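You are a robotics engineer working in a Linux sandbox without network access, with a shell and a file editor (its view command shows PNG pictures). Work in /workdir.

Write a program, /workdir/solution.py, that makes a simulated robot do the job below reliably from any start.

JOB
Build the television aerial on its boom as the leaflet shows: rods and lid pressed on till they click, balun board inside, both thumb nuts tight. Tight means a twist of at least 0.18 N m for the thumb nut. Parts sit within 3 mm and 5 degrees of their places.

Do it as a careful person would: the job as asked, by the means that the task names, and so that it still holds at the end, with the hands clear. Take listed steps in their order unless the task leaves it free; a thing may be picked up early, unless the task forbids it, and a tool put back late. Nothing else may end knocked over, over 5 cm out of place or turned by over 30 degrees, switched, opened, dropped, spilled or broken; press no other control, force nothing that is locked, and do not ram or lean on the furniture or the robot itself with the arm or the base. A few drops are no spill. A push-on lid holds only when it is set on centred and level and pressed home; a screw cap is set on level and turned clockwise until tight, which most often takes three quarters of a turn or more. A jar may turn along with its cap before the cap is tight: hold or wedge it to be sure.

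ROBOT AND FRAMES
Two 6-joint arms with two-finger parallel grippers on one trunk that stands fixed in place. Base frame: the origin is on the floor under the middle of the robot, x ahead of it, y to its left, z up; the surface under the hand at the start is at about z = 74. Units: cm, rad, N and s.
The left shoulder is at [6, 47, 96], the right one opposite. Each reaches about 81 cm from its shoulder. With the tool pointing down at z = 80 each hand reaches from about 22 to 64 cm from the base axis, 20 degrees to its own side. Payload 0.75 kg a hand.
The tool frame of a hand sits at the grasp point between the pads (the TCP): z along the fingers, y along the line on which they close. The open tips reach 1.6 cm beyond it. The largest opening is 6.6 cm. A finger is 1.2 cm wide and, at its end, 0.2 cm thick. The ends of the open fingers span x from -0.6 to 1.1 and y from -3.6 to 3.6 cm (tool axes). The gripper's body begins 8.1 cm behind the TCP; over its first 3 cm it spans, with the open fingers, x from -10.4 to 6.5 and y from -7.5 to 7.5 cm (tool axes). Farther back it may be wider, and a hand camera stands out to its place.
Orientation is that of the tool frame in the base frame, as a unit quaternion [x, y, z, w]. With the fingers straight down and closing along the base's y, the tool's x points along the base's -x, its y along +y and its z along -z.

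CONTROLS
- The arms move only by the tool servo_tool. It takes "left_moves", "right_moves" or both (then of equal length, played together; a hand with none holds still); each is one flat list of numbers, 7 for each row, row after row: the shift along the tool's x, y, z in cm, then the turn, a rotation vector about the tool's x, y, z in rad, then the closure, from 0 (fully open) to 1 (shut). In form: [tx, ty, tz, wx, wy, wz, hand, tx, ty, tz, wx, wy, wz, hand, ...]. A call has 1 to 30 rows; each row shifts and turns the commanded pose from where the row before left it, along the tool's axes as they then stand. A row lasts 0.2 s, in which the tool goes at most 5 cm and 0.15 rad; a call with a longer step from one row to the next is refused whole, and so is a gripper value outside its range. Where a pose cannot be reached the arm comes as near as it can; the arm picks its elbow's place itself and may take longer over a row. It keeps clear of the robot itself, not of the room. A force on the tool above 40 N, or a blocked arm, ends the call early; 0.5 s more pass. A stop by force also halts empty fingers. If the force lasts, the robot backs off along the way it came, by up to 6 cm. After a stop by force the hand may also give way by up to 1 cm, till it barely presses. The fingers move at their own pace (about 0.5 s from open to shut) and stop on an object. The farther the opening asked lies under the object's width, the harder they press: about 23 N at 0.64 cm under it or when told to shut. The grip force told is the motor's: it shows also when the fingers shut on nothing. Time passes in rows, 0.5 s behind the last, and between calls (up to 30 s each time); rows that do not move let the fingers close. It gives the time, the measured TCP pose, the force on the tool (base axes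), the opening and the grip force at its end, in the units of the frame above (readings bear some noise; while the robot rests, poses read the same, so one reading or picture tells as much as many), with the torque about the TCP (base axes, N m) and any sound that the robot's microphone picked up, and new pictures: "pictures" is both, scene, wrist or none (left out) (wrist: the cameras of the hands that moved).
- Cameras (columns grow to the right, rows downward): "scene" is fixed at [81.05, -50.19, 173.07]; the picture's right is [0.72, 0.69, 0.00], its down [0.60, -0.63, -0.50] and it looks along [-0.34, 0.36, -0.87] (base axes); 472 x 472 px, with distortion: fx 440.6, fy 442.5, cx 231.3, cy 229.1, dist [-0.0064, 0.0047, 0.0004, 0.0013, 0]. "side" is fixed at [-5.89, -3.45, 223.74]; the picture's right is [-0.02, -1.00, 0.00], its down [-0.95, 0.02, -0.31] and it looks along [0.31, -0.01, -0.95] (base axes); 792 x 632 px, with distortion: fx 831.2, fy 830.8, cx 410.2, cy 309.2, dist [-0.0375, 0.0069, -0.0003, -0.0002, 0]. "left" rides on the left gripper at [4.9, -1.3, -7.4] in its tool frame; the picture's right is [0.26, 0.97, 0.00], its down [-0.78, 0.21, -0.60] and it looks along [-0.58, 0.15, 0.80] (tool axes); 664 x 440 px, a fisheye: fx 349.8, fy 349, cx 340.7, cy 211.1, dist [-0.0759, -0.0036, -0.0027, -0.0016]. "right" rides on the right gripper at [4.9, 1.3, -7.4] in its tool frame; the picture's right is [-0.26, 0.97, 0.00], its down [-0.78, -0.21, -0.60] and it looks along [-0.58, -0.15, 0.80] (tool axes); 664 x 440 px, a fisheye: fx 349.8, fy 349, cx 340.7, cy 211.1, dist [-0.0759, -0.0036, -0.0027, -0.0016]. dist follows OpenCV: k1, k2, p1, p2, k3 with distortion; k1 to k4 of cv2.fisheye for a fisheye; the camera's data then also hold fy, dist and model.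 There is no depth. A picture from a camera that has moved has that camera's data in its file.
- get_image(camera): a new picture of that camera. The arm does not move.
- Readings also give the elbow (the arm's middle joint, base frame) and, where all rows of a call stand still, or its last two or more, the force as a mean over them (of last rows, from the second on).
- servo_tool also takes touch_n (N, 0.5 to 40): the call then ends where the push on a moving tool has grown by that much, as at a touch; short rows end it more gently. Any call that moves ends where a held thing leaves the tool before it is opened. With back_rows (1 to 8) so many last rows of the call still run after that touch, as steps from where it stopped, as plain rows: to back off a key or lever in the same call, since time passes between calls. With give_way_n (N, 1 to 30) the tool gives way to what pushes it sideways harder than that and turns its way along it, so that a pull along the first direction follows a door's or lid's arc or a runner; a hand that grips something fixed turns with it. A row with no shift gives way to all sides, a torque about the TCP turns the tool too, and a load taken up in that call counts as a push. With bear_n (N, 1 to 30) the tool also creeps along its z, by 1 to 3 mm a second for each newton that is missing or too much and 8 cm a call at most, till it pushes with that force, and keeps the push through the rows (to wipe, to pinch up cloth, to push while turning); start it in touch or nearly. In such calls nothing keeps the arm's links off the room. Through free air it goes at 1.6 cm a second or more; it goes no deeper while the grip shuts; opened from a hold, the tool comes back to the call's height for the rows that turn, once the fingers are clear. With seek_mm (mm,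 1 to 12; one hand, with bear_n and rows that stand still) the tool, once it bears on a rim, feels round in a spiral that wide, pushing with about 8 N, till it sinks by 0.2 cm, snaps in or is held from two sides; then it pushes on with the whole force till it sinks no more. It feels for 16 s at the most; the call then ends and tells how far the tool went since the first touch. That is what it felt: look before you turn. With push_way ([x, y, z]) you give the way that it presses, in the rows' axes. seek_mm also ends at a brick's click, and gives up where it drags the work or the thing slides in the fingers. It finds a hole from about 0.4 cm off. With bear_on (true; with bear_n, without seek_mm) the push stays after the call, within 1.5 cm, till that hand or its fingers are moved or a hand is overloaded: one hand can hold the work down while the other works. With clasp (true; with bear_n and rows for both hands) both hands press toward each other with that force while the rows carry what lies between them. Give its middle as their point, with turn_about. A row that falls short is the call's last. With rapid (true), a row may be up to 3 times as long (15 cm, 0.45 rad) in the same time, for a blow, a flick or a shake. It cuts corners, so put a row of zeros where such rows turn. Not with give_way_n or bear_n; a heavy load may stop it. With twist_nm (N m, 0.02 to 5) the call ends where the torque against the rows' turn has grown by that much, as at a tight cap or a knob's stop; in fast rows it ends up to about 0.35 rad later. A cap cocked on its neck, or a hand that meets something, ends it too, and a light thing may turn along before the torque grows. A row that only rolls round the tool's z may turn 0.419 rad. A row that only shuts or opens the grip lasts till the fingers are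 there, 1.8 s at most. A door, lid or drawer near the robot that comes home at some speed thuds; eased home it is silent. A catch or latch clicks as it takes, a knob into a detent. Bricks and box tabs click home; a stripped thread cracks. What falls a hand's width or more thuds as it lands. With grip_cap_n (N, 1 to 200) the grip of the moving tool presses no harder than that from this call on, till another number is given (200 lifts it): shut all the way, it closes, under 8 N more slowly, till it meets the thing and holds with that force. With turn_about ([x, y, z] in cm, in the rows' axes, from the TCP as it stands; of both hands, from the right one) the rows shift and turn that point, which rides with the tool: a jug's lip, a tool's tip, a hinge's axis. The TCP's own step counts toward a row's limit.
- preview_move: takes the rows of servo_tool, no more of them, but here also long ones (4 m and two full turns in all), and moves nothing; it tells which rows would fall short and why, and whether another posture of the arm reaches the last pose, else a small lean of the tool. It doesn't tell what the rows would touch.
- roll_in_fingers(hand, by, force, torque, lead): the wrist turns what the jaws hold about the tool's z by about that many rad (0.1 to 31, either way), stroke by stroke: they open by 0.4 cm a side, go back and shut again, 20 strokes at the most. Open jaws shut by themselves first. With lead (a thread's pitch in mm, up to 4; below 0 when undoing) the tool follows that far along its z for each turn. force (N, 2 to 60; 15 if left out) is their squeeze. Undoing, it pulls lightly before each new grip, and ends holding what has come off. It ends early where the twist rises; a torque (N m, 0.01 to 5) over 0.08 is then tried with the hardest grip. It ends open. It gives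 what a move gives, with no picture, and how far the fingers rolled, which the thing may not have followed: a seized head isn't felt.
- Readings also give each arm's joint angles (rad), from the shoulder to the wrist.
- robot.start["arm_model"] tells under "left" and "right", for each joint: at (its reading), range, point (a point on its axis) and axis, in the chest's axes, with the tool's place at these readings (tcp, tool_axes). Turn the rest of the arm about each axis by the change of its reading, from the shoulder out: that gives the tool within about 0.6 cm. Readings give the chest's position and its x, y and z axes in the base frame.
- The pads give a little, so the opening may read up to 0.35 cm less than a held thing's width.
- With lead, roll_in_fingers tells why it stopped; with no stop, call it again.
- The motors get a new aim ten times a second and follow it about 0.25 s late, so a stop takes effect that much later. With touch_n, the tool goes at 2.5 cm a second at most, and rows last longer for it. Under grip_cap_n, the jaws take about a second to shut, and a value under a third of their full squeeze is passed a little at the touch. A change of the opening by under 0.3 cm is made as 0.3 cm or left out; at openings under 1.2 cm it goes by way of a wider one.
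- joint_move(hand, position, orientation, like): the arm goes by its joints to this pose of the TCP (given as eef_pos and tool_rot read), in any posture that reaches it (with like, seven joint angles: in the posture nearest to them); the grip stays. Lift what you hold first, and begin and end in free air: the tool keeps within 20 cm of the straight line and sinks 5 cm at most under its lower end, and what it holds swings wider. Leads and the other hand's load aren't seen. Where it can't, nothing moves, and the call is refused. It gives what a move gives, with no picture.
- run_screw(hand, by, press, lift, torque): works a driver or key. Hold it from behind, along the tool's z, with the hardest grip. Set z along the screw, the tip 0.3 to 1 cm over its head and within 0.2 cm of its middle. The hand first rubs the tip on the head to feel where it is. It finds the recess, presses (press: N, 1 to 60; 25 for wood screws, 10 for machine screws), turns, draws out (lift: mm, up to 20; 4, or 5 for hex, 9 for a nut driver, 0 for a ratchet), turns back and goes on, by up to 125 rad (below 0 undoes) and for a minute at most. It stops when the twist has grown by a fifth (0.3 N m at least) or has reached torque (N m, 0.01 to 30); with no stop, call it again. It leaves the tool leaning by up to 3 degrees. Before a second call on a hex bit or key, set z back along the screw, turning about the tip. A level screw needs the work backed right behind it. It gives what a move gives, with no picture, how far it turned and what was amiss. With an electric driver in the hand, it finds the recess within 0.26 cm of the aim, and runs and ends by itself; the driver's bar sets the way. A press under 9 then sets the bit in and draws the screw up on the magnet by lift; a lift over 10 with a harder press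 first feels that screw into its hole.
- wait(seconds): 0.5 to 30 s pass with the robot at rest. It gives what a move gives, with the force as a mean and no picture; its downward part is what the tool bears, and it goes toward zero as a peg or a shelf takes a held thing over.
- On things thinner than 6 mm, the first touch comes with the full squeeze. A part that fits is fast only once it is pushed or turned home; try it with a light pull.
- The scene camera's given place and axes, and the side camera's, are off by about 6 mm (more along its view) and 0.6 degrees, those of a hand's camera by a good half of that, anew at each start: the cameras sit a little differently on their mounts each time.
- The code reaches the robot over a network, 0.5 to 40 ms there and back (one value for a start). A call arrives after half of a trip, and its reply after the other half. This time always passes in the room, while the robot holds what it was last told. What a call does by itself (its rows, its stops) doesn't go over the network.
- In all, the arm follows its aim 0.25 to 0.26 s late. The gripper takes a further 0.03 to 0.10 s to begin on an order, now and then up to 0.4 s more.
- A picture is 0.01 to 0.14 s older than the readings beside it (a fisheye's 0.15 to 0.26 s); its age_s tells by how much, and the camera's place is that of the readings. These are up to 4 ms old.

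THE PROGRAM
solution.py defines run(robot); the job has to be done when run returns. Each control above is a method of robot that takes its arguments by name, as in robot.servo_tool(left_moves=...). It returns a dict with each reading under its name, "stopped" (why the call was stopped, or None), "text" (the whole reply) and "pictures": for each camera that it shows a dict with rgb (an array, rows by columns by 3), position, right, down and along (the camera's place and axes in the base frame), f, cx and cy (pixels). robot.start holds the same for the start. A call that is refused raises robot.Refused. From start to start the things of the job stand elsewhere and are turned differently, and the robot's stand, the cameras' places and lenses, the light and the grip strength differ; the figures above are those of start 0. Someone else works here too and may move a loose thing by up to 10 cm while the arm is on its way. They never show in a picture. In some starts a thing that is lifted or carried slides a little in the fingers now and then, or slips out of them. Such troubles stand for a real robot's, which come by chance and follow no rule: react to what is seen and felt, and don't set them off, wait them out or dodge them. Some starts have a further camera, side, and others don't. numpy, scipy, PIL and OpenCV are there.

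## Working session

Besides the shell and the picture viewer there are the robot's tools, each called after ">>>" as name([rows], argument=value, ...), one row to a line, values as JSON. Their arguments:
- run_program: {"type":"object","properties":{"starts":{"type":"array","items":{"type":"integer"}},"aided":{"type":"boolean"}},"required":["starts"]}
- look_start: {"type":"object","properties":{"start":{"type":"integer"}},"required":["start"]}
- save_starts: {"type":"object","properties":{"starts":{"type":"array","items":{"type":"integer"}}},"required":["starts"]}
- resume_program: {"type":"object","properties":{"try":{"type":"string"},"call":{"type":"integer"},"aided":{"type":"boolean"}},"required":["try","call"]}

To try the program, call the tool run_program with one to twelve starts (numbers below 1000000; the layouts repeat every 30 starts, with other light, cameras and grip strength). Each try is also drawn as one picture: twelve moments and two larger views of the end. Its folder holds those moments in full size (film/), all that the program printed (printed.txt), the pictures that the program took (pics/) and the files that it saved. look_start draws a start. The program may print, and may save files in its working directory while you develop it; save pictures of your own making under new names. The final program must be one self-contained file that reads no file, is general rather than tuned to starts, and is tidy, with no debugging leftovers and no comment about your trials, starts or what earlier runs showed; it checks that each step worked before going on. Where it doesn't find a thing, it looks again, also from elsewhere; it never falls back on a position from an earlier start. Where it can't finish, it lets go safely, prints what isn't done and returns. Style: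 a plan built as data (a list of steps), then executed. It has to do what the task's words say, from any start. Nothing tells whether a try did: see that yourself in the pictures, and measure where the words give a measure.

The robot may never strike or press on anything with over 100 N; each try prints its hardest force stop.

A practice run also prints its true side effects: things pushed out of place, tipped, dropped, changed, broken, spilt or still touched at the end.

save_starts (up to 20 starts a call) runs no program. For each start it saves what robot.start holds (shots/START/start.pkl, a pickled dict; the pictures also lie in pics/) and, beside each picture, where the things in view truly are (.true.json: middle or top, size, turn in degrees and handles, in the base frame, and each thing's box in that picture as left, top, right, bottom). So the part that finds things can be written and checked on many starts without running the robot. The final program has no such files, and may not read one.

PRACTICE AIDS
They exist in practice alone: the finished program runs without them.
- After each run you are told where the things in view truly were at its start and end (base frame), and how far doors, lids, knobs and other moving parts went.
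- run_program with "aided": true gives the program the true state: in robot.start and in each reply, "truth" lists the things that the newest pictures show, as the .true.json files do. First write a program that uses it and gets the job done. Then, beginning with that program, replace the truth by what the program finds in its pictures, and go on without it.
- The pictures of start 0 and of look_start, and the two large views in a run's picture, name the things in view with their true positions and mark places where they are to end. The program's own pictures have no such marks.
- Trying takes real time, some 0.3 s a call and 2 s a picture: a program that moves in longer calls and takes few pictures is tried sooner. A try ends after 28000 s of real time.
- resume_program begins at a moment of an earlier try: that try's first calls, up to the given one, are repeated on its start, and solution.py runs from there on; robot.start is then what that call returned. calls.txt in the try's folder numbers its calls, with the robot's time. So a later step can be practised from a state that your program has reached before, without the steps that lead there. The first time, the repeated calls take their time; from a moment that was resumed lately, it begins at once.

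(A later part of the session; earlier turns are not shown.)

```bash
cd /workdir && cat src/g_plan.py
```

```text
# ------------------------------------------------------- free room and routes

MOST_LEAN, LONGEST_REACH, MAP_SIZE = 62 * DEG, 59.9, (260, 140)
MARGINS = 3.8, 2.4, 1.2
# Where a carry may begin or end: the part's pose, the space around it, and the (arm, grasp) that holds it already.
End = namedtuple('End', 'T around hand', defaults=[None])
Hop = namedtuple('Hop', 'arm grasp source target')
Chain = namedtuple('Chain', 'first hops cost')


def ground(p):
    """The height of the board or the table under points in the board's frame."""
    return np.where((np.abs(p[..., :2]) < BOARD_SIZE / 2).all(-1), 0, -BOARD_THICK)


class Space:
    """The room that the table, the board and the given things (shape, pose) leave."""

    def __init__(self, board, things):
        self.board, self.back = board, inv(board)
        self.cloud = np.vstack([carry(board, BOARD.edge)] + [carry(T, shape.cloud) for shape, T in things])

    def clearance(self, body, T, floor=True, most=1.5):
        p = carry(self.back @ T, body.corners)
        above = (p[:, 2] - ground(p)).min() + 0.15 if floor else most
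        return min(above, body.clearance((self.cloud - T[:3, 3]) @ T[:3, :3], most))

    def arm_clearance(self, arm, q, T, width, most=1.5):
        hand, wrist = hand_solid(width), T[:3, 3] - HAND_LENGTH * T[:3, 2]
        room = self.clearance(hand, T, most=most)
        if wrist[2] < BOARD_TOP + 24:
            forearm, p = arm.links(q)[2][:3, 3] - wrist, self.cloud - wrist
            room = min(room, norm(p - np.outer(np.clip(p @ forearm / FOREARM ** 2, 0, 1), forearm)).min() - 4.5)
        if min(T[0, 3], wrist[0]) < 36 and T[2, 3] < 95:
            room = min(room, ROBOT_BODY.clearance(np.vstack(carry(np.array([T, arm.forward(q)]), hand.cloud)), most + 1) - 0.8)
        return room

    def rooms(self, arm, q, T, width, load, most=1.5):
        """The room around the arm, and around its load (shape, pose in the tool's frame)."""
        return np.array([self.arm_clearance(arm, q, T, width, most),
                         self.clearance(load[0], T @ load[1], most=most) if load else most])

    def free(self, arm, q, need, width, load=None):
        """Whether the arm and its load have the needed room in all these postures."""
        if np.isnan(q).any():
            return False
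        tools, need = arm.tool_at(q), np.broadcast_to(need, (len(q), 2))
        return all((self.rooms(arm, q[i], tools[i], width, load, max(*need[i], 0) + 0.1) > need[i]).all()
                   for i in sorted(range(len(q)), key=lambda i: (i + 2) % 5))

    def speeds(self, arm, width, load, q):
        """How fast (cm a row) these postures may be passed: the less room, the slower."""
        rooms = [self.rooms(arm, joints, T, width, load, 4).min() for joints, T in zip(q, arm.tool_at(q))]
        return np.clip(1.3 * np.array(rooms), 1.4, FULL_SPEED)

    def ways_out(self, arm, T):
        home = unit((arm.shoulder - T[:3, 3]) * [1, 1, 0])
        return [unit(way) for way in (Z + 0.15 * home, Z - 2 * T[:3, 2], Z + home, Z - X, 0.4 * Z - X, 0.4 * Z + X)]

    def way_out(self, arm, T, width, load=None):
        """A direction in which the tool can leave this pose, or None."""
        steps = np.array([[1], [2], [4], [6.5], [9], [12]])
        need = np.minimum(self.rooms(arm, arm.joints_for(T), T, width, load), 0.35) + 0.07 * (steps - 1.2)
        return next((way for way in self.ways_out(arm, T)
                     if self.free(arm, arm.joints_for(shifted(T, steps * way)), need, width, load)), None)

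    def route(self, arm, start, end, width, load=None):
        """Postures that lead from one posture to another, with as wide a margin as can be had, and no higher than needed."""
        ends = [(q, arm.tool_at(q)) for q in (start, end)]
        tight = [(T, self.rooms(arm, q, T, width, load, MARGINS[0])) for q, T in ends]

        def clear(a, b, margin, cap, slope):
            """Whether the way from a to b keeps the margin, which near the route's ends may be as small as it is there."""
            if np.isnan([a, b]).any():
                return False
            q, need = postures_between(a, b, 2.5), margin * np.array([1, 0.8])
            for T, room in tight:
                far, turned = gap(arm.tool_at(q), T)
                need = np.minimum(need, np.minimum(room, cap) - 0.1 + slope * np.maximum(far + 8 * turned - 1, 0)[:, None])
            return self.free(arm, q, need, width, load)

        def exits(q, T):
            """Straight ways out of a posture, by the height that they reach."""
            found = [(T[2, 3], [q])]
            for way in self.ways_out(arm, T):
                knots = [q]
                for step in arm.joints_for(shifted(T, np.outer(np.arange(3, 28, 3), way))):
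                    if not clear(knots[-1], step, 1.1, 0.35, 0.07):
                        break
                    knots = knots + [step]
                    found.append((T[2, 3] + 3 * (len(knots) - 1) * way[2], knots))
            return found

        if clear(start, end, MARGINS[0], MARGINS[0], 0.3):
            return [end]
        pairs = sorted(itertools.product(*(exits(*e) for e in ends)),
                       key=lambda p: len(p[0][1]) + len(p[1][1]) + 0.25 * abs(p[0][0] - p[1][0]))
        for margin in MARGINS:
            tried = Counter()
            for (za, out), (zb, back) in pairs:
                key = round(za / 3), round(zb / 3)
                tried[key] += 1
                if tried[key] < (2 if margin == MARGINS[0] else 4) and clear(out[-1], back[-1], margin, margin, 0.08 * margin):
                    return out[1:] + back[::-1]
        return None

    def sweep(self, arm, T, width):
        """How far the hand, at T, can roll back (negative) and forth without touching anything."""
        def limit(sense):
            angles = sense * np.arange(0.1, 2.45, 0.1)
            postures = arm.joints_for(T @ turn(Z, angles))
            return sense * 0.1 * next((k for k, q in enumerate(postures) if not self.free(arm, q[None], 0.25, width)), len(angles))

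        return limit(-1), limit(1)

    @staticmethod
    def cells(p):
        """The index of points (board's frame) in a map of the work area."""
        return tuple(np.clip(p[..., k] / 0.5 + n / 2 + 0.5, 0, n - 1).astype(int) for k, n in enumerate(MAP_SIZE))

    def heights(self):
        p, heights = carry(self.back, self.cloud), np.zeros(MAP_SIZE, np.float32)
        np.maximum.at(heights, self.cells(p), p[:, 2])
        return cv2.dilate(heights, np.ones((3, 3), np.uint8))

    def overhead(self, points, T):
        """How high the lowest of the points, carried by each pose, lies above whatever is under it."""
        batches = (carry(self.back @ batch, points) for batch in np.array_split(T, len(T) // 2000 + 1))
        return np.concatenate([(p[..., 2] - self.heights[self.cells(p)]).min(-1) for p in batches])

    def open_places(self, kind, arms, near, count):
        """Poses in which the part could lie on the board, clear of things and well within reach, with their costs."""
        x, y = (a.ravel() for a in np.meshgrid(np.arange(-40.5, 41, 1.5), np.arange(-13.5, 13, 1.5)))
        grid = np.column_stack([x, y, 0 * x])
        lying = np.concatenate([kind.attitudes(rest, 15) for rest in kind.rests])
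        distance = 0.5 * cv2.distanceTransform((self.heights < 0.3).astype(np.uint8), cv2.DIST_L2, 5)
        outline = carry(lying, kind.shape.cloud[np.unique((kind.shape.cloud / 2.5).round(), axis=0, return_index=True)[1]])
        room = distance[self.cells(grid[:, None, None] + outline)].min(-1)
        far = np.array([norm(carry(self.board, grid)[:, :2] - arm.shoulder[:2]) for arm in arms])
        cost = 0.4 * np.maximum(6.5 - distance[self.cells(grid)], 0) + 0.15 * np.maximum(far.min(0) - 52, 0)
        cost += 0.02 * norm(grid[:, None] - carry(self.back, near)).min(1) + 0.4 * (np.abs(y) > 12.5)
        cost = cost + 100 * (room.max(1) < 1.3)
        places, costs = [np.zeros((0, 4, 4))], [[]]
        for k in range(count):
            i = (cost + (k % 3 > 0) * 0.3 * np.maximum(far.max(0) - 56, 0)).argmin()
            if cost[i] < 100:
                fits = room[i] >= 1.3
                places.append(self.board @ shifted(lying[fits], grid[i]))
                costs.append(cost[i] + 1.5 * ramp(room[i, fits], 3, 1.3))
                cost[norm(grid - grid[i]) < (2.9 if count < 50 else 2)] += 100
        return np.concatenate(places), np.concatenate(costs)


def strain(arm, T):
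    """How awkward these tool poses are for the arm; infinite where it cannot take them."""
    q = arm.joints_for(T)
    reach = norm(T[..., :3, 3] - HAND_LENGTH * T[..., :3, 2] - arm.stand(arm.error)[:3] @ np.r_[arm.shoulder, 1])
    cost = 1.5 * (angle(T[..., :3, 2], -Z) / (45 * DEG)) ** 2 + 3 * ramp(reach, 55, 60) ** 2
    cost += 2 * ramp(np.minimum(q - JOINT_LOW, JOINT_HIGH - q).min(-1), 0.3, 0) + 0.1 * np.abs(q[..., 5])
    return np.where(np.isnan(cost) | (reach > LONGEST_REACH), np.inf, cost)


def swung(P, grasp, share=1):
    """The pose of a part that lay at P, once the fingers have turned it by this share of the grasp's skew."""
    pinch = carry(P @ grasp.T, FINGERTIP)
    return shifted(turn(Z, share * grasp.skew) @ shifted(P, -pinch), pinch)


def makeshift_grasps(arms, kind, source, most):
    """The few best holds on a bare rod that can be had where the part lies."""
    P, found = source.T, []
    grasps = [g._replace(skew=skew * DEG, penalty=g.penalty + abs(skew) / 8) for g in kind.grasps
              if g.penalty >= MAKESHIFT and -(P @ g.T)[2, 2] > np.cos(MOST_LEAN)
              for skew in (range(-48, 49, 12) if abs((P @ g.T)[2, 1]) < 0.3 else [0])]
    if not grasps:
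        return []
    tools = P @ np.array([g.T for g in grasps])
    pinches = carry(tools, FINGERTIP)
    tools = shifted(turn(Z, np.array([g.skew for g in grasps])) @ shifted(tools, -pinches), pinches)

    def fitting(grasp, T):
        """The grasp with an opening that passes the rod, where there is room for that and for the rod's swing."""
        for opening in (2.2, 3.0, 4.0) if grasp.skew else [grasp.opening]:
            if source.around.clearance(hand_solid(opening), T) < 0.2:
                return None
            if hand_solid(opening).clearance(carry(inv(T) @ P, kind.shape.cloud)) > (0.3 if grasp.skew else 0):
                swing = [swung(P, grasp, share) for share in (0.5, 1) if grasp.skew]
                if all(source.around.clearance(kind.shape, raised(S, 0.1), floor=False) > 0.2 for S in swing):
                    return grasp._replace(opening=opening)
                return None

    for arm in arms:
        cost = strain(arm, tools) + [g.penalty for g in grasps]
        found += itertools.islice(filter(None, (fitting(grasps[i], tools[i]) for i in cost.argsort()[:np.isfinite(cost).sum()])), most)
    return found


def plan_hops(arms, kind, sources, goals, space, shunned=(), spots=24, budget=400):
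    """The cheapest chain of carries that takes a part from one of the sources to one of the goals, or else just aside.

    In between, the part is set down on the board to be taken anew. Places and holds form a graph, whose links are
    checked for room only when a chain uses them."""
    ends, first, fixed = sources + goals, len(sources), len(sources) + len(goals)
    places, toll = space.open_places(kind, arms, np.array([end.T[:3, 3] for end in ends]), spots)
    places, toll = np.concatenate([[end.T for end in ends], places]), np.r_[np.zeros(fixed), toll / 2]
    is_goal = (np.arange(len(places)) >= first) & (np.arange(len(places)) < fixed)
    grasps = [g for g in kind.grasps if g.penalty < MAKESHIFT]
    owner = [-1] * len(grasps)
    for k, source in enumerate(sources):
        grasps += [source.hand[1]] if source.hand else makeshift_grasps(arms, kind, source, spots // first)
        owner += [k] * (len(grasps) - len(owner))
    held, owner = np.array([g.T for g in grasps]), np.array(owner)
    limit = np.where(is_goal[:, None], [(g.lean or -1) * DEG for g in grasps], MOST_LEAN)
    allowed = -places[:, 2, :3] @ held[:, :3, 2].T > np.where(limit < 0, 2, np.cos(limit))
    for k, source in enumerate(sources):
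        allowed[k] = (owner == k) | allowed[k] & (owner < 0) & (source.hand is None)
    at, by = np.nonzero(allowed)
    tools, keep = places[at] @ held[by], at < fixed
    for i in np.flatnonzero(owner[by] == at):
        tools[i] = swung(places[at[i]], grasps[by[i]]) @ held[by[i]]
    for opening in {g.opening for g in grasps}:
        these = np.array([g.opening == opening for g in grasps])[by]
        keep[these] |= space.overhead(hand_solid(opening).corners, tools[these]) > 0.04
    at, by, tools = at[keep], by[keep], tools[keep]
    base = 5 + toll[at] + np.array([g.penalty for g in grasps])[by] / 2
    cost = np.array([base + strain(arm, tools) * np.where(is_goal[at], 2, 1) for arm in arms])
    if sources[0].hand:
        cost[:, at == 0] = [[5 if arm is sources[0].hand[0] else np.inf] for arm in arms]
    side, link = np.nonzero(np.isfinite(cost))
    size = len(places) + len(arms) * len(grasps)
    graph = csr_matrix((cost[side, link], (at[link], len(places) + side * len(grasps) + by[link])), shape=(size, size))

    def parts(node):
        k, g = divmod(node - len(places), len(grasps))
        return arms[k], grasps[g]

    def extra_cost(place, node):
        """What a link costs on top for want of room."""
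        if place < first and sources[place].hand:
            return 0
        arm, grasp = parts(node)
        P = swung(places[place], grasp, place < first)
        T, load = P @ grasp.T, (kind.shape, inv(grasp.T))
        around = ends[place].around if place < fixed else space
        opening = min(grasp.opening, grasp.width + 0.8) if is_goal[place] else grasp.opening
        q = arm.joints_for(np.array([T, T @ pose(-2.5 * Z)]))
        if np.isnan(q).any() or not around.free(arm, q[1:], 0.25, opening):
            return np.inf
        room = around.arm_clearance(arm, q[0], T, opening)
        if room < 0.2 or place >= fixed and around.clearance(kind.shape, raised(P, 0.1), floor=False) < 0.8:
            return np.inf
        if (around.way_out(arm, T @ pose(-2.5 * Z), opening) is None
                or around.way_out(arm, raised(T, kind.gates[0] + 0.4 if is_goal[place] else 0), grasp.width, load) is None):
            return np.inf
        return 4 * ramp(room, 0.5, 0.2) + 6 * sum(a is arm and max(gap(S, T)) < 0.5 for a, S in shunned)

    checked = set()
    for _ in range(budget):
        far, before, _ = dijkstra(graph, False, range(first), True, min_only=True, limit=200)
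        targets = far[first:fixed if goals else len(places)]
        if not np.isfinite(targets).any():
            return None
        chain = [first + targets.argmin()]
        while chain[0] >= first:
            chain.insert(0, before[chain[0]])
        links = [(min(pair), max(pair)) for pair in zip(chain, chain[1:])]
        fresh = [link for link in sorted(links) if link not in checked]
        if not fresh:
            hops = [Hop(*parts(node), places[a], places[b]) for a, node, b in zip(chain[::2], chain[1::2], chain[2::2])]
            return Chain(chain[0], hops, far[chain[-1]])
        for link in fresh:
            checked.add(link)
            graph[link] += extra_cost(*link)
    return None


def plan_harder(*problem, **options):
    return plan_hops(*problem, **options) or plan_hops(*problem, **options, spots=80, budget=800)
```

```bash
cd /workdir && cat src/h_spot.py src/i_bench.py
```

```text
# -------------------------------------------------------------- finding things

CELL = 0.4
WORK_AREA = np.array([[-56.0, -23], [56, 29]])
Find = namedtuple('Find', 'T support edges fill')


def merit(find):
    return find.support + find.fill


def convincing(find):
    return find.support > 0.42 and find.fill > 0.5 and merit(find) > 1.1 and find.edges > 15


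def find_board(view):
    """The board's pose from a fixed camera, as a blue rectangle with table around it, and how well it fits."""
    gain = (2 * view.suits[COLOURS.index('blue')].astype(np.float32) - 1) * view.clear
    u, v = np.meshgrid(np.arange(-85, 85, 0.5), np.arange(-50, 50, 0.5))
    inner, outer = (tuple(int(n) for n in size / 0.5 + 1) for size in (BOARD_SIZE, BOARD_SIZE + 8))
    best = None, -np.inf
    for yaw in np.arange(-120, -59, 1.5) * DEG:
        plane = shifted(turn(Z, yaw), [48, 0, BOARD_TOP])
        points = carry(inv(view.camera) @ plane, np.column_stack([u.ravel(), v.ravel(), 0 * u.ravel()]))
        flat = sample(gain, view.pixels(points)).reshape(u.shape)
        score = 2 * cv2.boxFilter(flat, -1, inner, normalize=False) - cv2.boxFilter(flat, -1, outer, normalize=False)
        at = np.unravel_index(score.argmax(), score.shape)
        if score[at] / np.prod(outer) > best[1]:
            best = plane @ pose([u[at], v[at], 0]), score[at] / np.prod(outer)
    return best


def find_leaflet(view, board):
    """The pose of the leaflet behind the board, as a leaning sheet that is whiter than its surroundings, and how well it fits."""
    tone = cv2.GaussianBlur(np.log(view.rgb[:, :, 2].astype(np.float32) + 10), (0, 0), 0.8) / 0.15
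    corners = np.array([s * LEAFLET_WIDTH / 2 * X + up * LEAFLET_SLOPE for s, up in ((-1, 0), (1, 0), (1, 1), (-1, 1))])
    outline = np.linspace(corners, np.roll(corners, 1, 0), 14)[1:-1].reshape(-1, 3)

    def best_of(trials):
        poses = board @ shifted(turn(Z, trials[:, 2] * DEG), trials * [1, 1, 0] - BOARD_THICK * Z)
        score = view.contrast(tone, inv(view.camera) @ poses, outline, 0.98 * outline + 0.01 * LEAFLET_SLOPE, 1.5)
        return trials[score.argmax()], poses[score.argmax()], score.max()

    rough = [best_of(np.array(list(itertools.product(np.arange(-20, 20, 0.7), np.arange(18, 30, 0.5), [yaw]))))[0]
             for yaw in np.arange(-15, 16, 1.5)]
    nudges = np.array(list(itertools.product([0, -0.3, 0.3], [0, -0.2, 0.2], [0, -0.6, 0.6])))
    return best_of(np.concatenate([trial + nudges for trial in rough]))[1:]


def find_camera_seat(views, mount, doubt):
    """A hand camera's pose in the tool's frame, from the open fingers, which stay dark in all of its views."""
    rgb = np.sort([view.rgb for view in views], axis=0)[-2]
    tone = -cv2.GaussianBlur(np.log(rgb.mean(2, dtype=np.float32) + 10), (0, 0), 1.5) / 0.6
    blades, roots = Shape(finger_blades(OPENING)), Shape(finger_roots(OPENING))
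    index, rim = blades.outline(mount[:3, 3])
    index = index[rim & (blades.edge[index, 2] > -2.5)]
    outline, within = blades.edge[index], blades.edge[index] - 0.05 * (blades.side1 + blades.side2)[index]
    camera, tool = Belief(mount, doubt), Belief(np.eye(4))
    for step in (0.08, 0.02):
        seats = camera.T @ pose(step * np.array(list(itertools.product(range(-10, 11), repeat=3))) * [1, 1, 1.8])
        camera.T = seats[views[0].contrast(tone, inv(seats), outline, within, 3).argmax()]
    fit([Sight(v, camera, blades, tool) for v in views], (5, 4, 3), [Sight(v, camera, roots, tool) for v in views])
    return camera


def covers(view, things):
    return [Sight(view, Belief(view.camera), shape, Belief(T)) for shape, T in things]


def colour_fit(sights, others):
    """How well the pixels that the shape would fill suit its colours, each colour counting alike, and its share in sight."""
    (suited, seen), whole = np.zeros((2, len(COLOURS))), 1e-9
    for sight in sights:
        T, shape, view = relative(sight), sight.shape, sight.view
        p, eye = carry(T, shape.face), inv(T)[:3, 3]
        size = shape.area * np.maximum(-(p * (shape.normal @ T[:3, :3].T)).sum(1), 0) / norm(p) ** 3
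        size[size > 0] *= ~shape.hides(eye, (shape.face + 0.03 * shape.normal)[size > 0])
        shown, whole = size * in_sight(sight, p, others), whole + size.sum()
        np.add.at(suited, shape.face_colour, shown * view.suits[(shape.face_colour, *view.index(view.pixels(p)))])
        np.add.at(seen, shape.face_colour, shown)
    weight = 1 / (seen + 0.15 * seen.sum() + 1e-9)
    return weight @ suited / (weight @ seen + 1e-9), seen.sum() / whole


def appraise(sights, others, support, edges):
    return Find(sights[0].body.T, support @ edges / max(edges.sum(), 1e-6), edges.sum(), colour_fit(sights, others)[0])


def settled(kind, T):
    """The pose (board's frame) to which a part that is put at T tips over the board's edge."""
    shape, tilts = kind.shape, np.array([(x, y, 0) for x in (0, -1, 1) for y in (0, -1, 1)]) * 2.5 * DEG
    for _ in range(14):
        middle = carry(T, shape.middle)
        poses = shifted(pose(R=rot(tilts)) @ shifted(T, -middle), middle)
        p = carry(poses, shape.cloud)
        lifts = (ground(p) - p[..., 2]).max(1)
        best = (lifts + 0.1 * norm(tilts)).argmin()
        T = raised(poses[best], lifts[best])
        if best == 0:
            break
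    return T


def refine(kind, T, views, board, known, level=True, jolt=None):
    """Fits a part that lies about at T to the nearest of the views; a jolt (in shares of the doubt) sets where it begins."""
    corners = carry(inv(board) @ T, kind.shape.corners)
    level = level and np.ptp(ground(corners[corners[:, 2] < corners[:, 2].min() + 1.1])) == 0
    A = adjoint(inv(T) @ pose(carry(T, kind.shape.centre)))
    body = Belief(T, A @ (spread([0.4, 0.4, 0.12], [1, 1, 5]) if level else spread(0.4, [8, 8, 5])) @ A.T)
    views = [v for v in views if v.usable(v.pixels(carry(inv(v.camera) @ T, kind.shape.face[::7]))).mean() > 0.25]
    views = sorted(views, key=lambda v: norm(v.camera[:3, 3] - T[:3, 3]))[:4]
    if not views:
        return Find(T, 0, 0, 0)
    sights = [Sight(v, Belief(v.camera), kind.shape, body) for v in views]
    others = [cover for v in views for cover in covers(v, known)]
    scale = views[0].focal[0] / norm(views[0].camera[:3, 3] - T[:3, 3])
    if jolt is not None:
        body.T = T @ exp6(np.linalg.cholesky(body.covariance) @ jolt)
    elif not level or scale > 18:
        search(sights, body, count=60, most=100, worth=0.3 * scale ** 2)
    return appraise(sights, others, *fit(sights, (10, 6, 4, 3) if scale > 18 else (6, 4, 3), others))


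def best_fit(kind, starts, views, board, known):
    """The best of the fits from these poses, after the most promising ones have had a second go."""
    finds = sorted((refine(kind, T, views, board, known) for T in starts), key=merit)
    return max(finds + [refine(kind, find.T, views, board, known) for find in finds[-2:] if merit(find) > 0.8], key=merit)


class Scan:
    """Tries a part at every place of a patch of the work area, by its colours in the views."""

    def __init__(self, views, board, patch):
        self.views, self.board, self.pixels = views, board, {}
        x, y = np.meshgrid(*(np.arange(a, b, CELL) for a, b in patch.T), indexing='ij')
        self.grid = np.stack([x, y, ground(np.stack([x, y], -1))], -1)

    def layer(self, colour, level, masks):
        """How well the places at this height suit the colour, from -1 to 1; near views count more."""
        if level not in self.pixels:
            seen = [carry(inv(v.camera) @ self.board, self.grid.reshape(-1, 3) + level * CELL * Z) for v in self.views]
            self.pixels[level] = [(np.ravel_multi_index(v.index(v.pixels(p)), v.clear.shape).astype(np.int32),
                                   np.minimum(35 / norm(p), 2).astype(np.float32)) for v, p in zip(self.views, seen)]
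        gain, total = 0, 0.25
        for view, mask, (index, near) in zip(self.views, masks, self.pixels[level]):
            weight = near * mask.take(index)
            gain, total = gain + weight * (2 * view.suits[colour].take(index).astype(np.float32) - 1), total + weight
        return (gain / total).reshape(self.grid.shape[:2])

    def candidates(self, kind, known, places, each):
        """For each of the likeliest places, the likeliest poses there."""
        masks = [v.clear & ~v.covered(known, 1) for v in self.views]
        pad, (n, m) = int(2 * kind.shape.radius / CELL), self.grid.shape[:2]
        layer = functools.cache(lambda colour, level: np.pad(self.layer(colour, level, masks), pad))
        scores, poses = [], []
        for rest, (core, colours) in zip(kind.rests, kind.cores):
            for T in kind.attitudes(rest, 7.5 if kind.shape.radius > 5 else 15):
                cells = np.round(carry(T, core) / CELL).astype(int) + [pad, pad, 0]
                scores.append(sum(layer(c, k)[i:i + n, j:j + m] for (i, j, k), c in zip(cells.tolist(), colours)) / len(core))
                poses.append(T)
        scores, poses = np.array(scores), np.array(poses)
        best = scores.max(0)
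        for _ in range(places):
            at = np.unravel_index(best.argmax(), best.shape)
            least, near = max(best[at] - 0.3, -0.2), norm(self.grid[..., :2] - self.grid[at][:2]) < 2.8
            if best[at] < least:
                return
            best[near], local, group = -1, scores[:, near], []
            top = local.max(1)
            while len(group) < each and top.max() >= least:
                k = top.argmax()
                group.append(self.board @ settled(kind, shifted(poses[k], self.grid[near][local[k].argmax()])))
                top[gap(poses, poses[k])[1] < 25 * DEG] = -1
            yield group

    def parts(self, kind, number, known, spare=3):
        """Up to so many parts of this kind that the views show beyond doubt, besides the known things; and unsure finds."""
        finds = [best_fit(kind, group, self.views, self.board, known) for group in self.candidates(kind, known, number + spare, 8)]
        sure, unsure = [], []
        for find in sorted(finds, key=merit, reverse=True):
            if not any(overlap(kind.shape, find.T, *thing) for thing in known + [(kind.shape, t.T) for t in sure]):
                (sure if convincing(find) else unsure).append(find)
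        return sure[:number], [find for find in unsure if merit(find) > 0.8]


def overlap(shape, T, other, P):
    """Whether a fair share of one shape lies inside the other."""
    return (other.depths(carry(inv(P) @ T, shape.face)).min(1) < 0.15).mean() > 0.2


# ------------------------------------------------------- what is on the bench

DOWN = turn(Y, np.pi)
# Views for the first survey: the spot looked at (toward the arm's own side, away from the robot), heading, distance.
SURVEY = [(12, -7, 0, 36), (36, -7, 60, 34), (36, 8, 150, 34), (12, 8, -60, 34), (22, 0, -120, 30), (4, 0, 100, 30)]


class Setback(Exception):
    """A step did not work out, and may be tried anew."""


class Part:
    def __init__(self, kind, T):
        self.kind, self.T = kind, T
        self.fitted = self.doubted = self.vetted = False


@functools.cache
def looking_attitudes():
    leans = [0 * X] + [rot(toward * DEG * Z) @ X * lean * DEG for lean in (15, 30, 45) for toward in range(0, 360, 30)]
    return np.concatenate([pose(R=rot(lean)) @ turn(Z, np.arange(0, 360, 30) * DEG) @ DOWN for lean in leans])


class Bench:
    """Keeps track of the board, the boom and the parts, and of the arms' errors, by pictures."""

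    def __init__(self, picture):
        view = View(picture)
        self.board, blueness = find_board(view)
        leaflet, contrast = find_leaflet(view, self.board)
        self.certainty = min(blueness / 0.2, contrast / 0.55)
        self.fixtures, self.parts = [(BOOM, self.board), (LEAFLET, leaflet)], []
        self.sky = Space(raised(self.board, 12.5), [(LEAFLET, raised(leaflet, 8))])

    def things(self, *but):
        return self.fixtures + [(p.kind.shape, p.T) for p in self.parts if p not in but]

    def space(self, *but, more=()):
        return Space(self.board, self.things(*but) + list(more))

    def loose(self, kind=None):
        return [p for p in self.parts if kind in (None, p.kind) and not p.fitted]

    def vantage(self, arm, target, heading, distance):
        """A tool pose, high above everything, from which the hand's camera looks down on the target."""
        eye, attitudes = arm.mount[:3, 3], looking_attitudes()
        gaze = unit(5.4 * Z - eye)
        wanted = rot(-arm.sign * heading * DEG * Z) @ ((target - arm.shoulder) * [1, 1, 0])
        cost = angle(attitudes[:, :3, :3] @ gaze, -Z) + 0.7 * angle(-attitudes[:, :3, 0] * [1, 1, 0], wanted)
        tools = shifted(attitudes, target - carry(attitudes, eye + distance * gaze))[cost.argsort()]
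        return next((T for T in tools[np.isfinite(strain(arm, tools))] if self.sky.clearance(hand_solid(OPENING), T) > 1.4), None)

    @staticmethod
    def picture(arm):
        view = View(arm.stand_still(pictures='wrist')['pictures'][arm.side])
        view.q, view.opening = arm.q, arm.width
        return view

    @staticmethod
    def mask_fingers(arm, view):
        view.clear &= ~view.silhouette(finger_blades(view.opening) + finger_roots(view.opening), inv(arm.seat), 4)

    def register(self, arm, view, others=(), seed=0):
        """Finds the camera's true pose from the board and the boom, and learns the arm's errors from it."""
        slope = arm.camera_slope(view.q)
        expected = slope @ arm.doubt @ slope.T
        camera, board = Belief(arm.camera_at(view.q), expected), Belief(self.board)
        blur = view.focal[0] * np.sqrt(np.trace(expected[3:, 3:]) + np.trace(expected[:3, :3]) / 30 ** 2)
        boom = Sight(view, camera, BOOM, board)
        if blur > 10:
            search([Sight(view, camera, BORDER, board), boom], camera, most=400, worth=300, seed=seed)
        hidden = [Sight(view, camera, shape, Belief(T)) for shape, T in others]
        support, edges = fit([Sight(view, camera, BOARD, board), boom], (12, 8, 5, 3), hidden)
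        arm.learn(slope, expected, log6(inv(camera.prior) @ camera.T), camera.covariance)
        view.camera = camera.T
        return (2 * support - 1) @ edges

    def calibrate(self, arm, views):
        """Finds the camera's seat from the open fingers, then the errors that best explain all the views."""
        camera = find_camera_seat(views, arm.mount, arm.doubt[SEAT, SEAT])
        arm.error[SEAT], arm.doubt[SEAT, SEAT] = log6(inv(arm.mount) @ camera.T), camera.covariance + spread(0.02, 0.05)
        for view in views:
            self.mask_fingers(arm, view)
        before, outcomes = (arm.error, arm.doubt), []

        def go_through(order, seed):
            score = 0
            for view in order:
                arm.forget(100)
                score += self.register(arm, view, seed=seed)
            return score

        for seed in range(2 * len(views)):
            arm.error, arm.doubt = before
            order = views[seed // 2:] + views[:seed // 2]
            outcomes.append((go_through(order[::-1] if seed % 2 else order, seed), arm.error, arm.doubt))
        _, arm.error, doubt = max(outcomes, key=lambda outcome: outcome[0])
        arm.doubt = doubt + 0.01 * before[1]
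        score = go_through(views, 0)
        for view in views:
            view.discount(self.board)
        return score

    def look(self, arm, view=None, held=None):
        """Places a picture of this hand's camera, and notes which parts are no longer where they lay."""
        view = view or self.picture(arm)
        self.mask_fingers(arm, view)
        self.register(arm, view, self.things()[1:])
        view.discount(self.board)
        sights = covers(view, self.things())
        for part, sight in zip(self.parts, sights[len(self.fixtures):]):
            if not part.fitted and part is not held and norm(view.camera[:3, 3] - part.T[:3, 3]) < 35:
                fill, share = colour_fit([sight], sights)
                part.doubted |= share > 0.6 and fill < 0.22
        return view

    def sightings(self, views, spots):
        """In how many of the views each spot (board's frame) shows well."""
        count = np.zeros(len(spots))
        for view in views:
            p = carry(inv(view.camera) @ self.board, spots)
            count += (view.clear & ~view.covered(self.things()))[view.index(view.pixels(p))] * ramp(norm(p), 50, 35)
        return count

    def take_stock(self, views, missing, patch=WORK_AREA):
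        """Adds those of the missing parts (kind: number) that the views show; gives the places of unsure finds."""
        scan, hints = Scan(views, self.board, patch), []
        for kind, number in missing.items():
            sure, unsure = scan.parts(kind, number, self.things())
            self.parts += [Part(kind, find.T) for find in sure]
            hints += [find.T[:3, 3] for find in unsure[:2 * (number - len(sure))]]
        return hints

    def place_exactly(self, part, view):
        """Corrects a lying part's pose from a close view; False where the part is not there."""
        kind, known, at = part.kind, self.things(part), carry(inv(self.board), part.T[:3, 3])[:2]

        def attempt(T, **options):
            find = refine(kind, T, [view], self.board, known, **options)
            return find._replace(T=kind.twin(find.T, part.T))

        def likelihood(find):
            far, turned = gap(part.T @ pose(kind.shape.centre), find.T @ pose(kind.shape.centre))
            return merit(find) - 0.05 * min(far, 2) - 0.12 * min(turned, 1)

        group = next(Scan([view], self.board, at + [[-2], [2]]).candidates(kind, known, 1, 5), [])
        best = max((attempt(T) for T in [part.T] + group), key=likelihood)
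        for k, jolt in enumerate(0.7 * np.random.default_rng(0).normal(size=(40, 6))):
            if merit(best) > 1.85 - 0.02 * k and k > 3:
                break
            level = k % 4 < 2
            rival = attempt(attempt(part.T if k % 2 else best.T, level=level, jolt=jolt).T, level=level, jolt=np.zeros(6))
            if likelihood(rival) > likelihood(best) + (0.005 if level else 0.05 + 0.5 * angle(rival.T[2, :3], best.T[2, :3])):
                best = rival
        part.T, part.doubted = (best.T, False) if convincing(best) else (part.T, True)
        return not part.doubted

    def find_on_seat(self, part, view, seat):
        """How the part truly sits, where it has just been let go."""
        A = adjoint(pose(part.kind.shape.centre))
        sights = [Sight(view, Belief(view.camera), part.kind.shape, Belief(seat, A @ spread(0.2, 2.5) @ A.T))]
        others = covers(view, self.things(part))
        return appraise(sights, others, *fit(sights, (8, 5, 4, 3), others, faith=0.1))

    def find_hold(self, arm, view, kind, hold):
        """The pose in the tool's frame of a part that was held at hold and may have slid; None where it is not seen."""
        view.camera = arm.camera_at(view.q)
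        view.discount(self.board)
        camera, pinch = Belief(arm.seat), pose(FINGERTIP - 0.4 * Z)
        A = adjoint(inv(hold) @ pinch)
        fingers = [Sight(view, camera, Solid(finger_blades(view.opening) + finger_roots(view.opening)), Belief(np.eye(4)))]

        def attempt(T, slack, reaches):
            body = Belief(T, A @ spread([0.1 * slack, 0.04, 0.1 * slack], [0.8, 1.5 * slack, 0.8]) @ A.T)
            sights = [Sight(view, camera, kind.shape, body)]
            return appraise(sights, fingers, *fit(sights, reaches, fingers, faith=0.1))

        def likelihood(find):
            far, turned = gap(inv(hold) @ pinch, inv(find.T) @ pinch)
            return find.support + 0.5 * find.fill - 0.1 * far - 0.25 * turned

        slides = pose(np.array(list(itertools.product(np.arange(-0.9, 1, 0.3), [0], np.arange(-0.9, 1, 0.3)))))
        starts = [hold]
        for pivot in np.array([0, -7, 7, -16, 16, -28, 28, -42, 42]) * DEG:
            poses = pinch @ slides @ turn(Y, pivot) @ inv(pinch) @ hold
            starts += list(poses[colour_score(Sight(view, camera, kind.shape, Belief(poses))).argsort()[-2:]])
        rough = sorted((attempt(T, 3, (12, 7, 4)) for T in starts), key=likelihood)[-3:]
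        moved = max((attempt(attempt(find.T, 3, (8, 5)).T, 2, (4, 3)) for find in rough), key=likelihood)
        kept = attempt(hold, 1.2, (5, 4, 3))
        best = moved if likelihood(moved) > likelihood(kept) + 0.03 else kept
        return best if convincing(best) or best.support > 0.7 and best.fill > 0.3 else None
```

```bash
cd /workdir && sed -n 1,260p src/j_work.py
```

```text
# ------------------------------------------------------------------- the work

Step = namedtuple('Step', 'what kind seats fasten')
TIGHT, NUT_MOST_TURN, NUT_GRIP_HEIGHT, NUT_OPENING = 0.18, 56, 3.9, 3.3
PATIENCE = 26


class Builder:
    """Carries out the steps of a plan: looks, plans the carries, does the first one, and looks again."""

    def __init__(self, robot, plan):
        self.robot, self.plan = robot, plan
        self.arms = [Arm(robot, side) for side in ('left', 'right')]
        self.wanted = {kind: sum(len(step.seats) for step in plan if step.kind is kind) for kind in KINDS}
        self.bench, self.active, self.shunned = None, None, []
        self.held, self.hold, self.taken_at = None, None, None

    # Moving

    def park_pose(self, arm):
        return shifted(DOWN, [30, -arm.sign * 47, 105])

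    def travel(self, arm, T, opening=None, space=None, first=()):
        """Takes the tool to T by a free route, which may begin with given postures; the other arm keeps away."""
        if self.active not in (None, arm):
            self.park()
        self.active = arm
        space, end = space or self.bench.space(self.held), arm.joints_for(T)
        load = self.held and (self.held.kind.shape, self.hold)
        width = round(float(arm.width if opening is None else max(opening, 0)), 1)
        if np.isnan(end).any():
            raise Setback('out of reach')
        route = space.route(arm, first[-1] if len(first) else arm.q, end, width, load)
        if route is None:
            raise Setback('no free way')
        if not len(first):
            arm.regain_step()
        if opening is not None:
            arm.closure = 1 - opening / OPENING
        if not arm.follow(list(first) + route, functools.partial(space.speeds, arm, width, load)):
            raise Setback('stopped on the way')

    def park(self):
        if self.active:
            self.travel(self.active, self.park_pose(self.active))
            self.active = None

    # Finding the parts

    def survey(self):
        """Finds the board, learns each arm's errors from pictures of it, and finds the parts in the same pictures."""
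        self.bench, views = Bench(self.robot.start['pictures']['scene']), []
        for arm in self.arms[::-1]:
            self.travel(arm, self.park_pose(arm), OPENING, self.bench.sky)
            self.active = None
        for camera in ('scene', 'side'):
            if self.bench.certainty < 1 and camera in self.robot.start['pictures']:
                other = Bench(self.robot.get_image(camera=camera)['pictures'][camera])
                self.bench = max(self.bench, other, key=lambda bench: bench.certainty)
        for arm in self.arms:
            own = []
            for aside, ahead, heading, distance in SURVEY:
                T = self.bench.vantage(arm, carry(self.bench.board, [arm.sign * aside, ahead, 0]), heading, distance)
                if T is not None:
                    self.travel(arm, T, OPENING, self.bench.sky)
                    own.append(self.bench.picture(arm))
            self.bench.calibrate(arm, own)
            views += own
            self.travel(arm, self.park_pose(arm), OPENING, self.bench.sky)
            self.active = None
        self.seek_missing(views, self.bench.take_stock(views, self.missing()))

    def missing(self):
        short = {kind: n - sum(p.kind is kind for p in self.bench.parts) for kind, n in self.wanted.items()}
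        return {kind: n for kind, n in short.items() if n > 0}

    def seek_missing(self, views, hints, most=16):
        """Looks for parts that are unaccounted for: at the hinted places first, then wherever least has been seen."""
        bench = self.bench
        spots = np.array([(x, y, 0) for x in np.arange(-52, 53, 2) for y in np.arange(-21, 26, 2)], float)
        for shape, T in bench.fixtures:
            spots = spots[shape.depths(carry(inv(T) @ bench.board, spots + 0.5 * Z)).min(1) > 0.5]
        nearness = np.exp(-(norm(spots[:, None] - spots) / 8) ** 2)
        worth = 0.1 + 0.3 ** bench.sightings(views, spots)
        for _ in range(most):
            if not self.missing():
                return
            for rank, hint in enumerate(hints):
                worth += 10 / (1 + rank) * np.exp(-(norm(carry(bench.board, spots) - hint) / 7) ** 2)
            spot = spots[(nearness @ worth).argmax()]
            target, fresh = carry(bench.board, spot), []
            arm = min(self.arms, key=lambda a: norm(a.shoulder - target))
            for heading in (-20, 100):
                T = bench.vantage(arm, target, heading, 29)
                if T is not None:
                    self.travel(arm, T, OPENING, bench.sky if bench.sky.clearance(hand_solid(OPENING), arm.tool) > 1 else None)
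                    fresh.append(bench.look(arm))
            worth *= 0.3 ** bench.sightings(fresh, spots) * np.where(norm(spots - spot) < 6, 0.3, 1)
            hints = []
            if fresh:
                bench.take_stock(fresh, self.missing(), np.clip(spot[:2] + [[-20], [20]], *WORK_AREA))

    def clear_doubts(self):
        doubted = [p for p in self.bench.parts if p.doubted]
        self.bench.parts = [p for p in self.bench.parts if not p.doubted]
        self.seek_missing([], [p.T[:3, 3] for p in doubted])

    # Taking and setting down

    def pick(self, part, hop):
        arm, grasp, bench = hop.arm, hop.grasp, self.bench
        space, around, planned = bench.space(), bench.space(part), swung(part.T, grasp) @ grasp.T
        back = planned @ pose(-4.5 * Z)
        if not space.free(arm, arm.joints_for(back[None]), 0.6, grasp.opening):
            back = back @ pose(2 * Z)
        self.shunned.append((arm, planned))
        self.travel(arm, back, grasp.opening)
        if not bench.place_exactly(part, bench.look(arm)):
            self.shunned.pop()
            raise Setback(f'the {part.kind.name} is not where it lay')
        T = swung(part.T, grasp) @ grasp.T
        far, turned = gap(planned, T)
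        if far > 1.5 or turned > 12 * DEG or not around.free(arm, arm.joints_for(T[None]), 0.05, grasp.opening):
            raise Setback(f'the {part.kind.name} lies differently')
        short = T @ pose(-2.0 * Z)
        if arm.line(short, 2) and arm.settle(short, 0.15, 2) and arm.line(T) and arm.settle(T, tries=4):
            if grasp.skew:
                arm.set_opening(0, grip_cap_n=6)
            arm.set_opening(0, grip_cap_n=200)
            if abs(arm.width - grasp.width + 0.1) < 0.35:
                self.held, self.taken_at = part, T
                self.hold = inv(grasp.T @ exp6(log6(inv(T) @ arm.tool) * [1, 0, 1, 0, 1, 0]))
                self.shunned.pop()
                return
        self.let_go(arm, grasp.opening)
        raise Setback(f'missed the {part.kind.name}')

    def carry_over(self, arm, target, offset):
        """Lifts the held part and brings it near the target; looks at how it is held and where the hand truly is."""
        part, space = self.held, self.bench.space(self.held)
        way = space.way_out(arm, arm.tool, round(float(arm.width), 1), (part.kind.shape, self.hold))
        lift = arm.joints_for(shifted(arm.tool, np.outer([1, 2], Z if way is None else way)))
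        self.travel(arm, shifted(target @ inv(self.hold), offset), first=lift[~np.isnan(lift[:, 0])] if arm.in_step else ())
        return self.check_hold(arm)

    def check_hold(self, arm):
        """Looks at the held part; False where it seems to be there but cannot be made out."""
        part = self.held
        if arm.width < 0.3:
            raise Setback(f'the {part.kind.name} has slipped out')
        view = self.bench.picture(arm)
        find = self.bench.find_hold(arm, view, part.kind, self.hold)
        self.hold = find.T if find else self.hold
        part.T = arm.tool @ self.hold
        self.bench.look(arm, view, part)
        return bool(find)

    def let_go(self, arm, opening):
        """Opens the fingers and draws them back."""
        arm.set_opening(opening)
        self.held = None
        arm.line(arm.tool @ pose(-2.5 * Z), 1.5)

    def aim(self, arm, target, opening):
        """The tool's pose that puts the held part, as it is held now, at the target."""
        T = target @ inv(self.hold)
        if not self.bench.space(self.held).free(arm, arm.joints_for(T[None]), 0, opening):
            raise Setback(f'the {self.held.kind.name} has slid too far in the fingers')
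        return T

    def set_down(self, part, hop):
        arm, space = hop.arm, self.bench.space(part)
        way = space.way_out(arm, hop.target @ hop.grasp.T, hop.grasp.width, (part.kind.shape, self.hold))
        offset = 2 * (Z if way is None else way)
        self.carry_over(arm, hop.target, offset)
        T = self.aim(arm, hop.target, hop.grasp.opening)
        if gap(arm.tool, shifted(T, offset))[1] > 4 * DEG:
            arm.line(shifted(T, offset))
        if not (arm.line(raised(T, 0.05)) and arm.settle(T, 0.15, 2)):
            raise Setback(f'could not set the {part.kind.name} down')
        part.T = shifted(hop.target, ((arm.tool @ self.hold)[:3, 3] - hop.target[:3, 3]) * [1, 1, 0])
        part.vetted = False
        self.let_go(arm, hop.grasp.opening)

    def move(self, part, hop):
        self.pick(part, hop)
        self.set_down(part, hop)

    def empty_hand(self, plainly):
        """After a setback: sets down what the hand holds, if need be back where it was taken, or notes that it is lost."""
        arm, part = self.active, self.held
        if arm.width > 0.3 and not plainly:
            self.check_hold(arm)
            width, space = round(float(arm.width) + 0.1, 1), self.bench.space(part)
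            source = End(part.T, None, (arm, Grasp(inv(self.hold), width, min(width + 1.2, OPENING), 0, None)))
            goals = [End(T, space) for step in self.plan if step.kind is part.kind for T in self.open_seats(step)]
            chain = plan_hops(self.arms, part.kind, [source], goals, space) or plan_harder(self.arms, part.kind, [source], [], space)
            if chain:
                return self.set_down(part, chain.hops[0])
        if arm.width > 0.3:
            self.travel(arm, raised(self.taken_at, 3))
            sunk = BOARD_TOP - carry(self.taken_at @ self.hold, part.kind.shape.corners)[:, 2].min()
            arm.line(raised(self.taken_at, np.clip(sunk, 0.2, 1.5)), 0.8)
        part.T, part.doubted = arm.tool @ self.hold, True
        self.let_go(arm, min(max(arm.width, 2) + 1.2, OPENING))

    # Fitting

    def height(self, arm, seat):
        return (arm.tool @ self.hold)[2, 3] - seat[2, 3]

    def pass_gate(self, arm, T, seat, gate):
        """Lines the held part up just above where it may catch, and lets it down past there, feeling round if it does."""
        above, below = raised(T, gate + 0.3), raised(T, gate - 0.55)

        def through():
            return self.height(arm, seat) < gate - 0.3

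        for radius in (0.15, 0.25):
            if through() or not (arm.line(above) and arm.settle(above, 0.09, 3, self.hold[:3, 3], 0.3)):
                break
            print('above', mm(log6(inv(seat) @ arm.tool @ self.hold)))
            arm.line(below, 0.4, slack=0.13)
            print('below', mm(log6(inv(seat) @ arm.tool @ self.hold)), arm.force)
            if not through():
                circle = carry(turn(Z, np.arange(9) * np.pi / 4), radius * X)
                arm.follow(arm.joints_for(shifted(below, np.vstack([circle, 0 * X]))), 0.8 * radius)
                print('felt', mm(log6(inv(seat) @ arm.tool @ self.hold)), arm.force)
        return through()

    def lower(self, arm, seat, gates):
        """Lets the held part down past these heights over its seat; where it catches, looks again and tries anew."""
        for attempt in range(3):
            if attempt and not self.check_hold(arm):
                break
            T = self.aim(arm, seat, round(float(arm.width) + 0.6, 1))
            if all(self.pass_gate(arm, T, seat, gate) for gate in gates):
                return T
            self.back_off(arm, seat)
        raise Setback(f'the {self.held.kind.name} does not go on')

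    def back_off(self, arm, seat):
        arm.line(raised(arm.tool, self.held.kind.gates[0] + 1 - self.height(arm, seat)), 0.8)

    def lean_on(self, arm, seat, force):
        arm.press(raised(seat @ inv(self.hold), self.height(arm, seat) - 0.1), force, self.hold[:3, 3])
        print('press', force, mm(log6(inv(seat) @ arm.tool @ self.hold)), arm.reply[arm.side + '_mean force'])

    def press_till_click(self, arm, seat, forces):
        for force in forces:
            if not arm.clicked:
                self.lean_on(arm, seat, force)
        arm.press(arm.tool, 0, self.hold[:3, 3])
        return arm.clicked

    def take_higher(self, arm):
        """Takes a part that rests on its seat anew, so that the fingertips cannot bear on the seat."""
        T, resting = raised(arm.tool, 0.3), arm.tool @ self.hold
```

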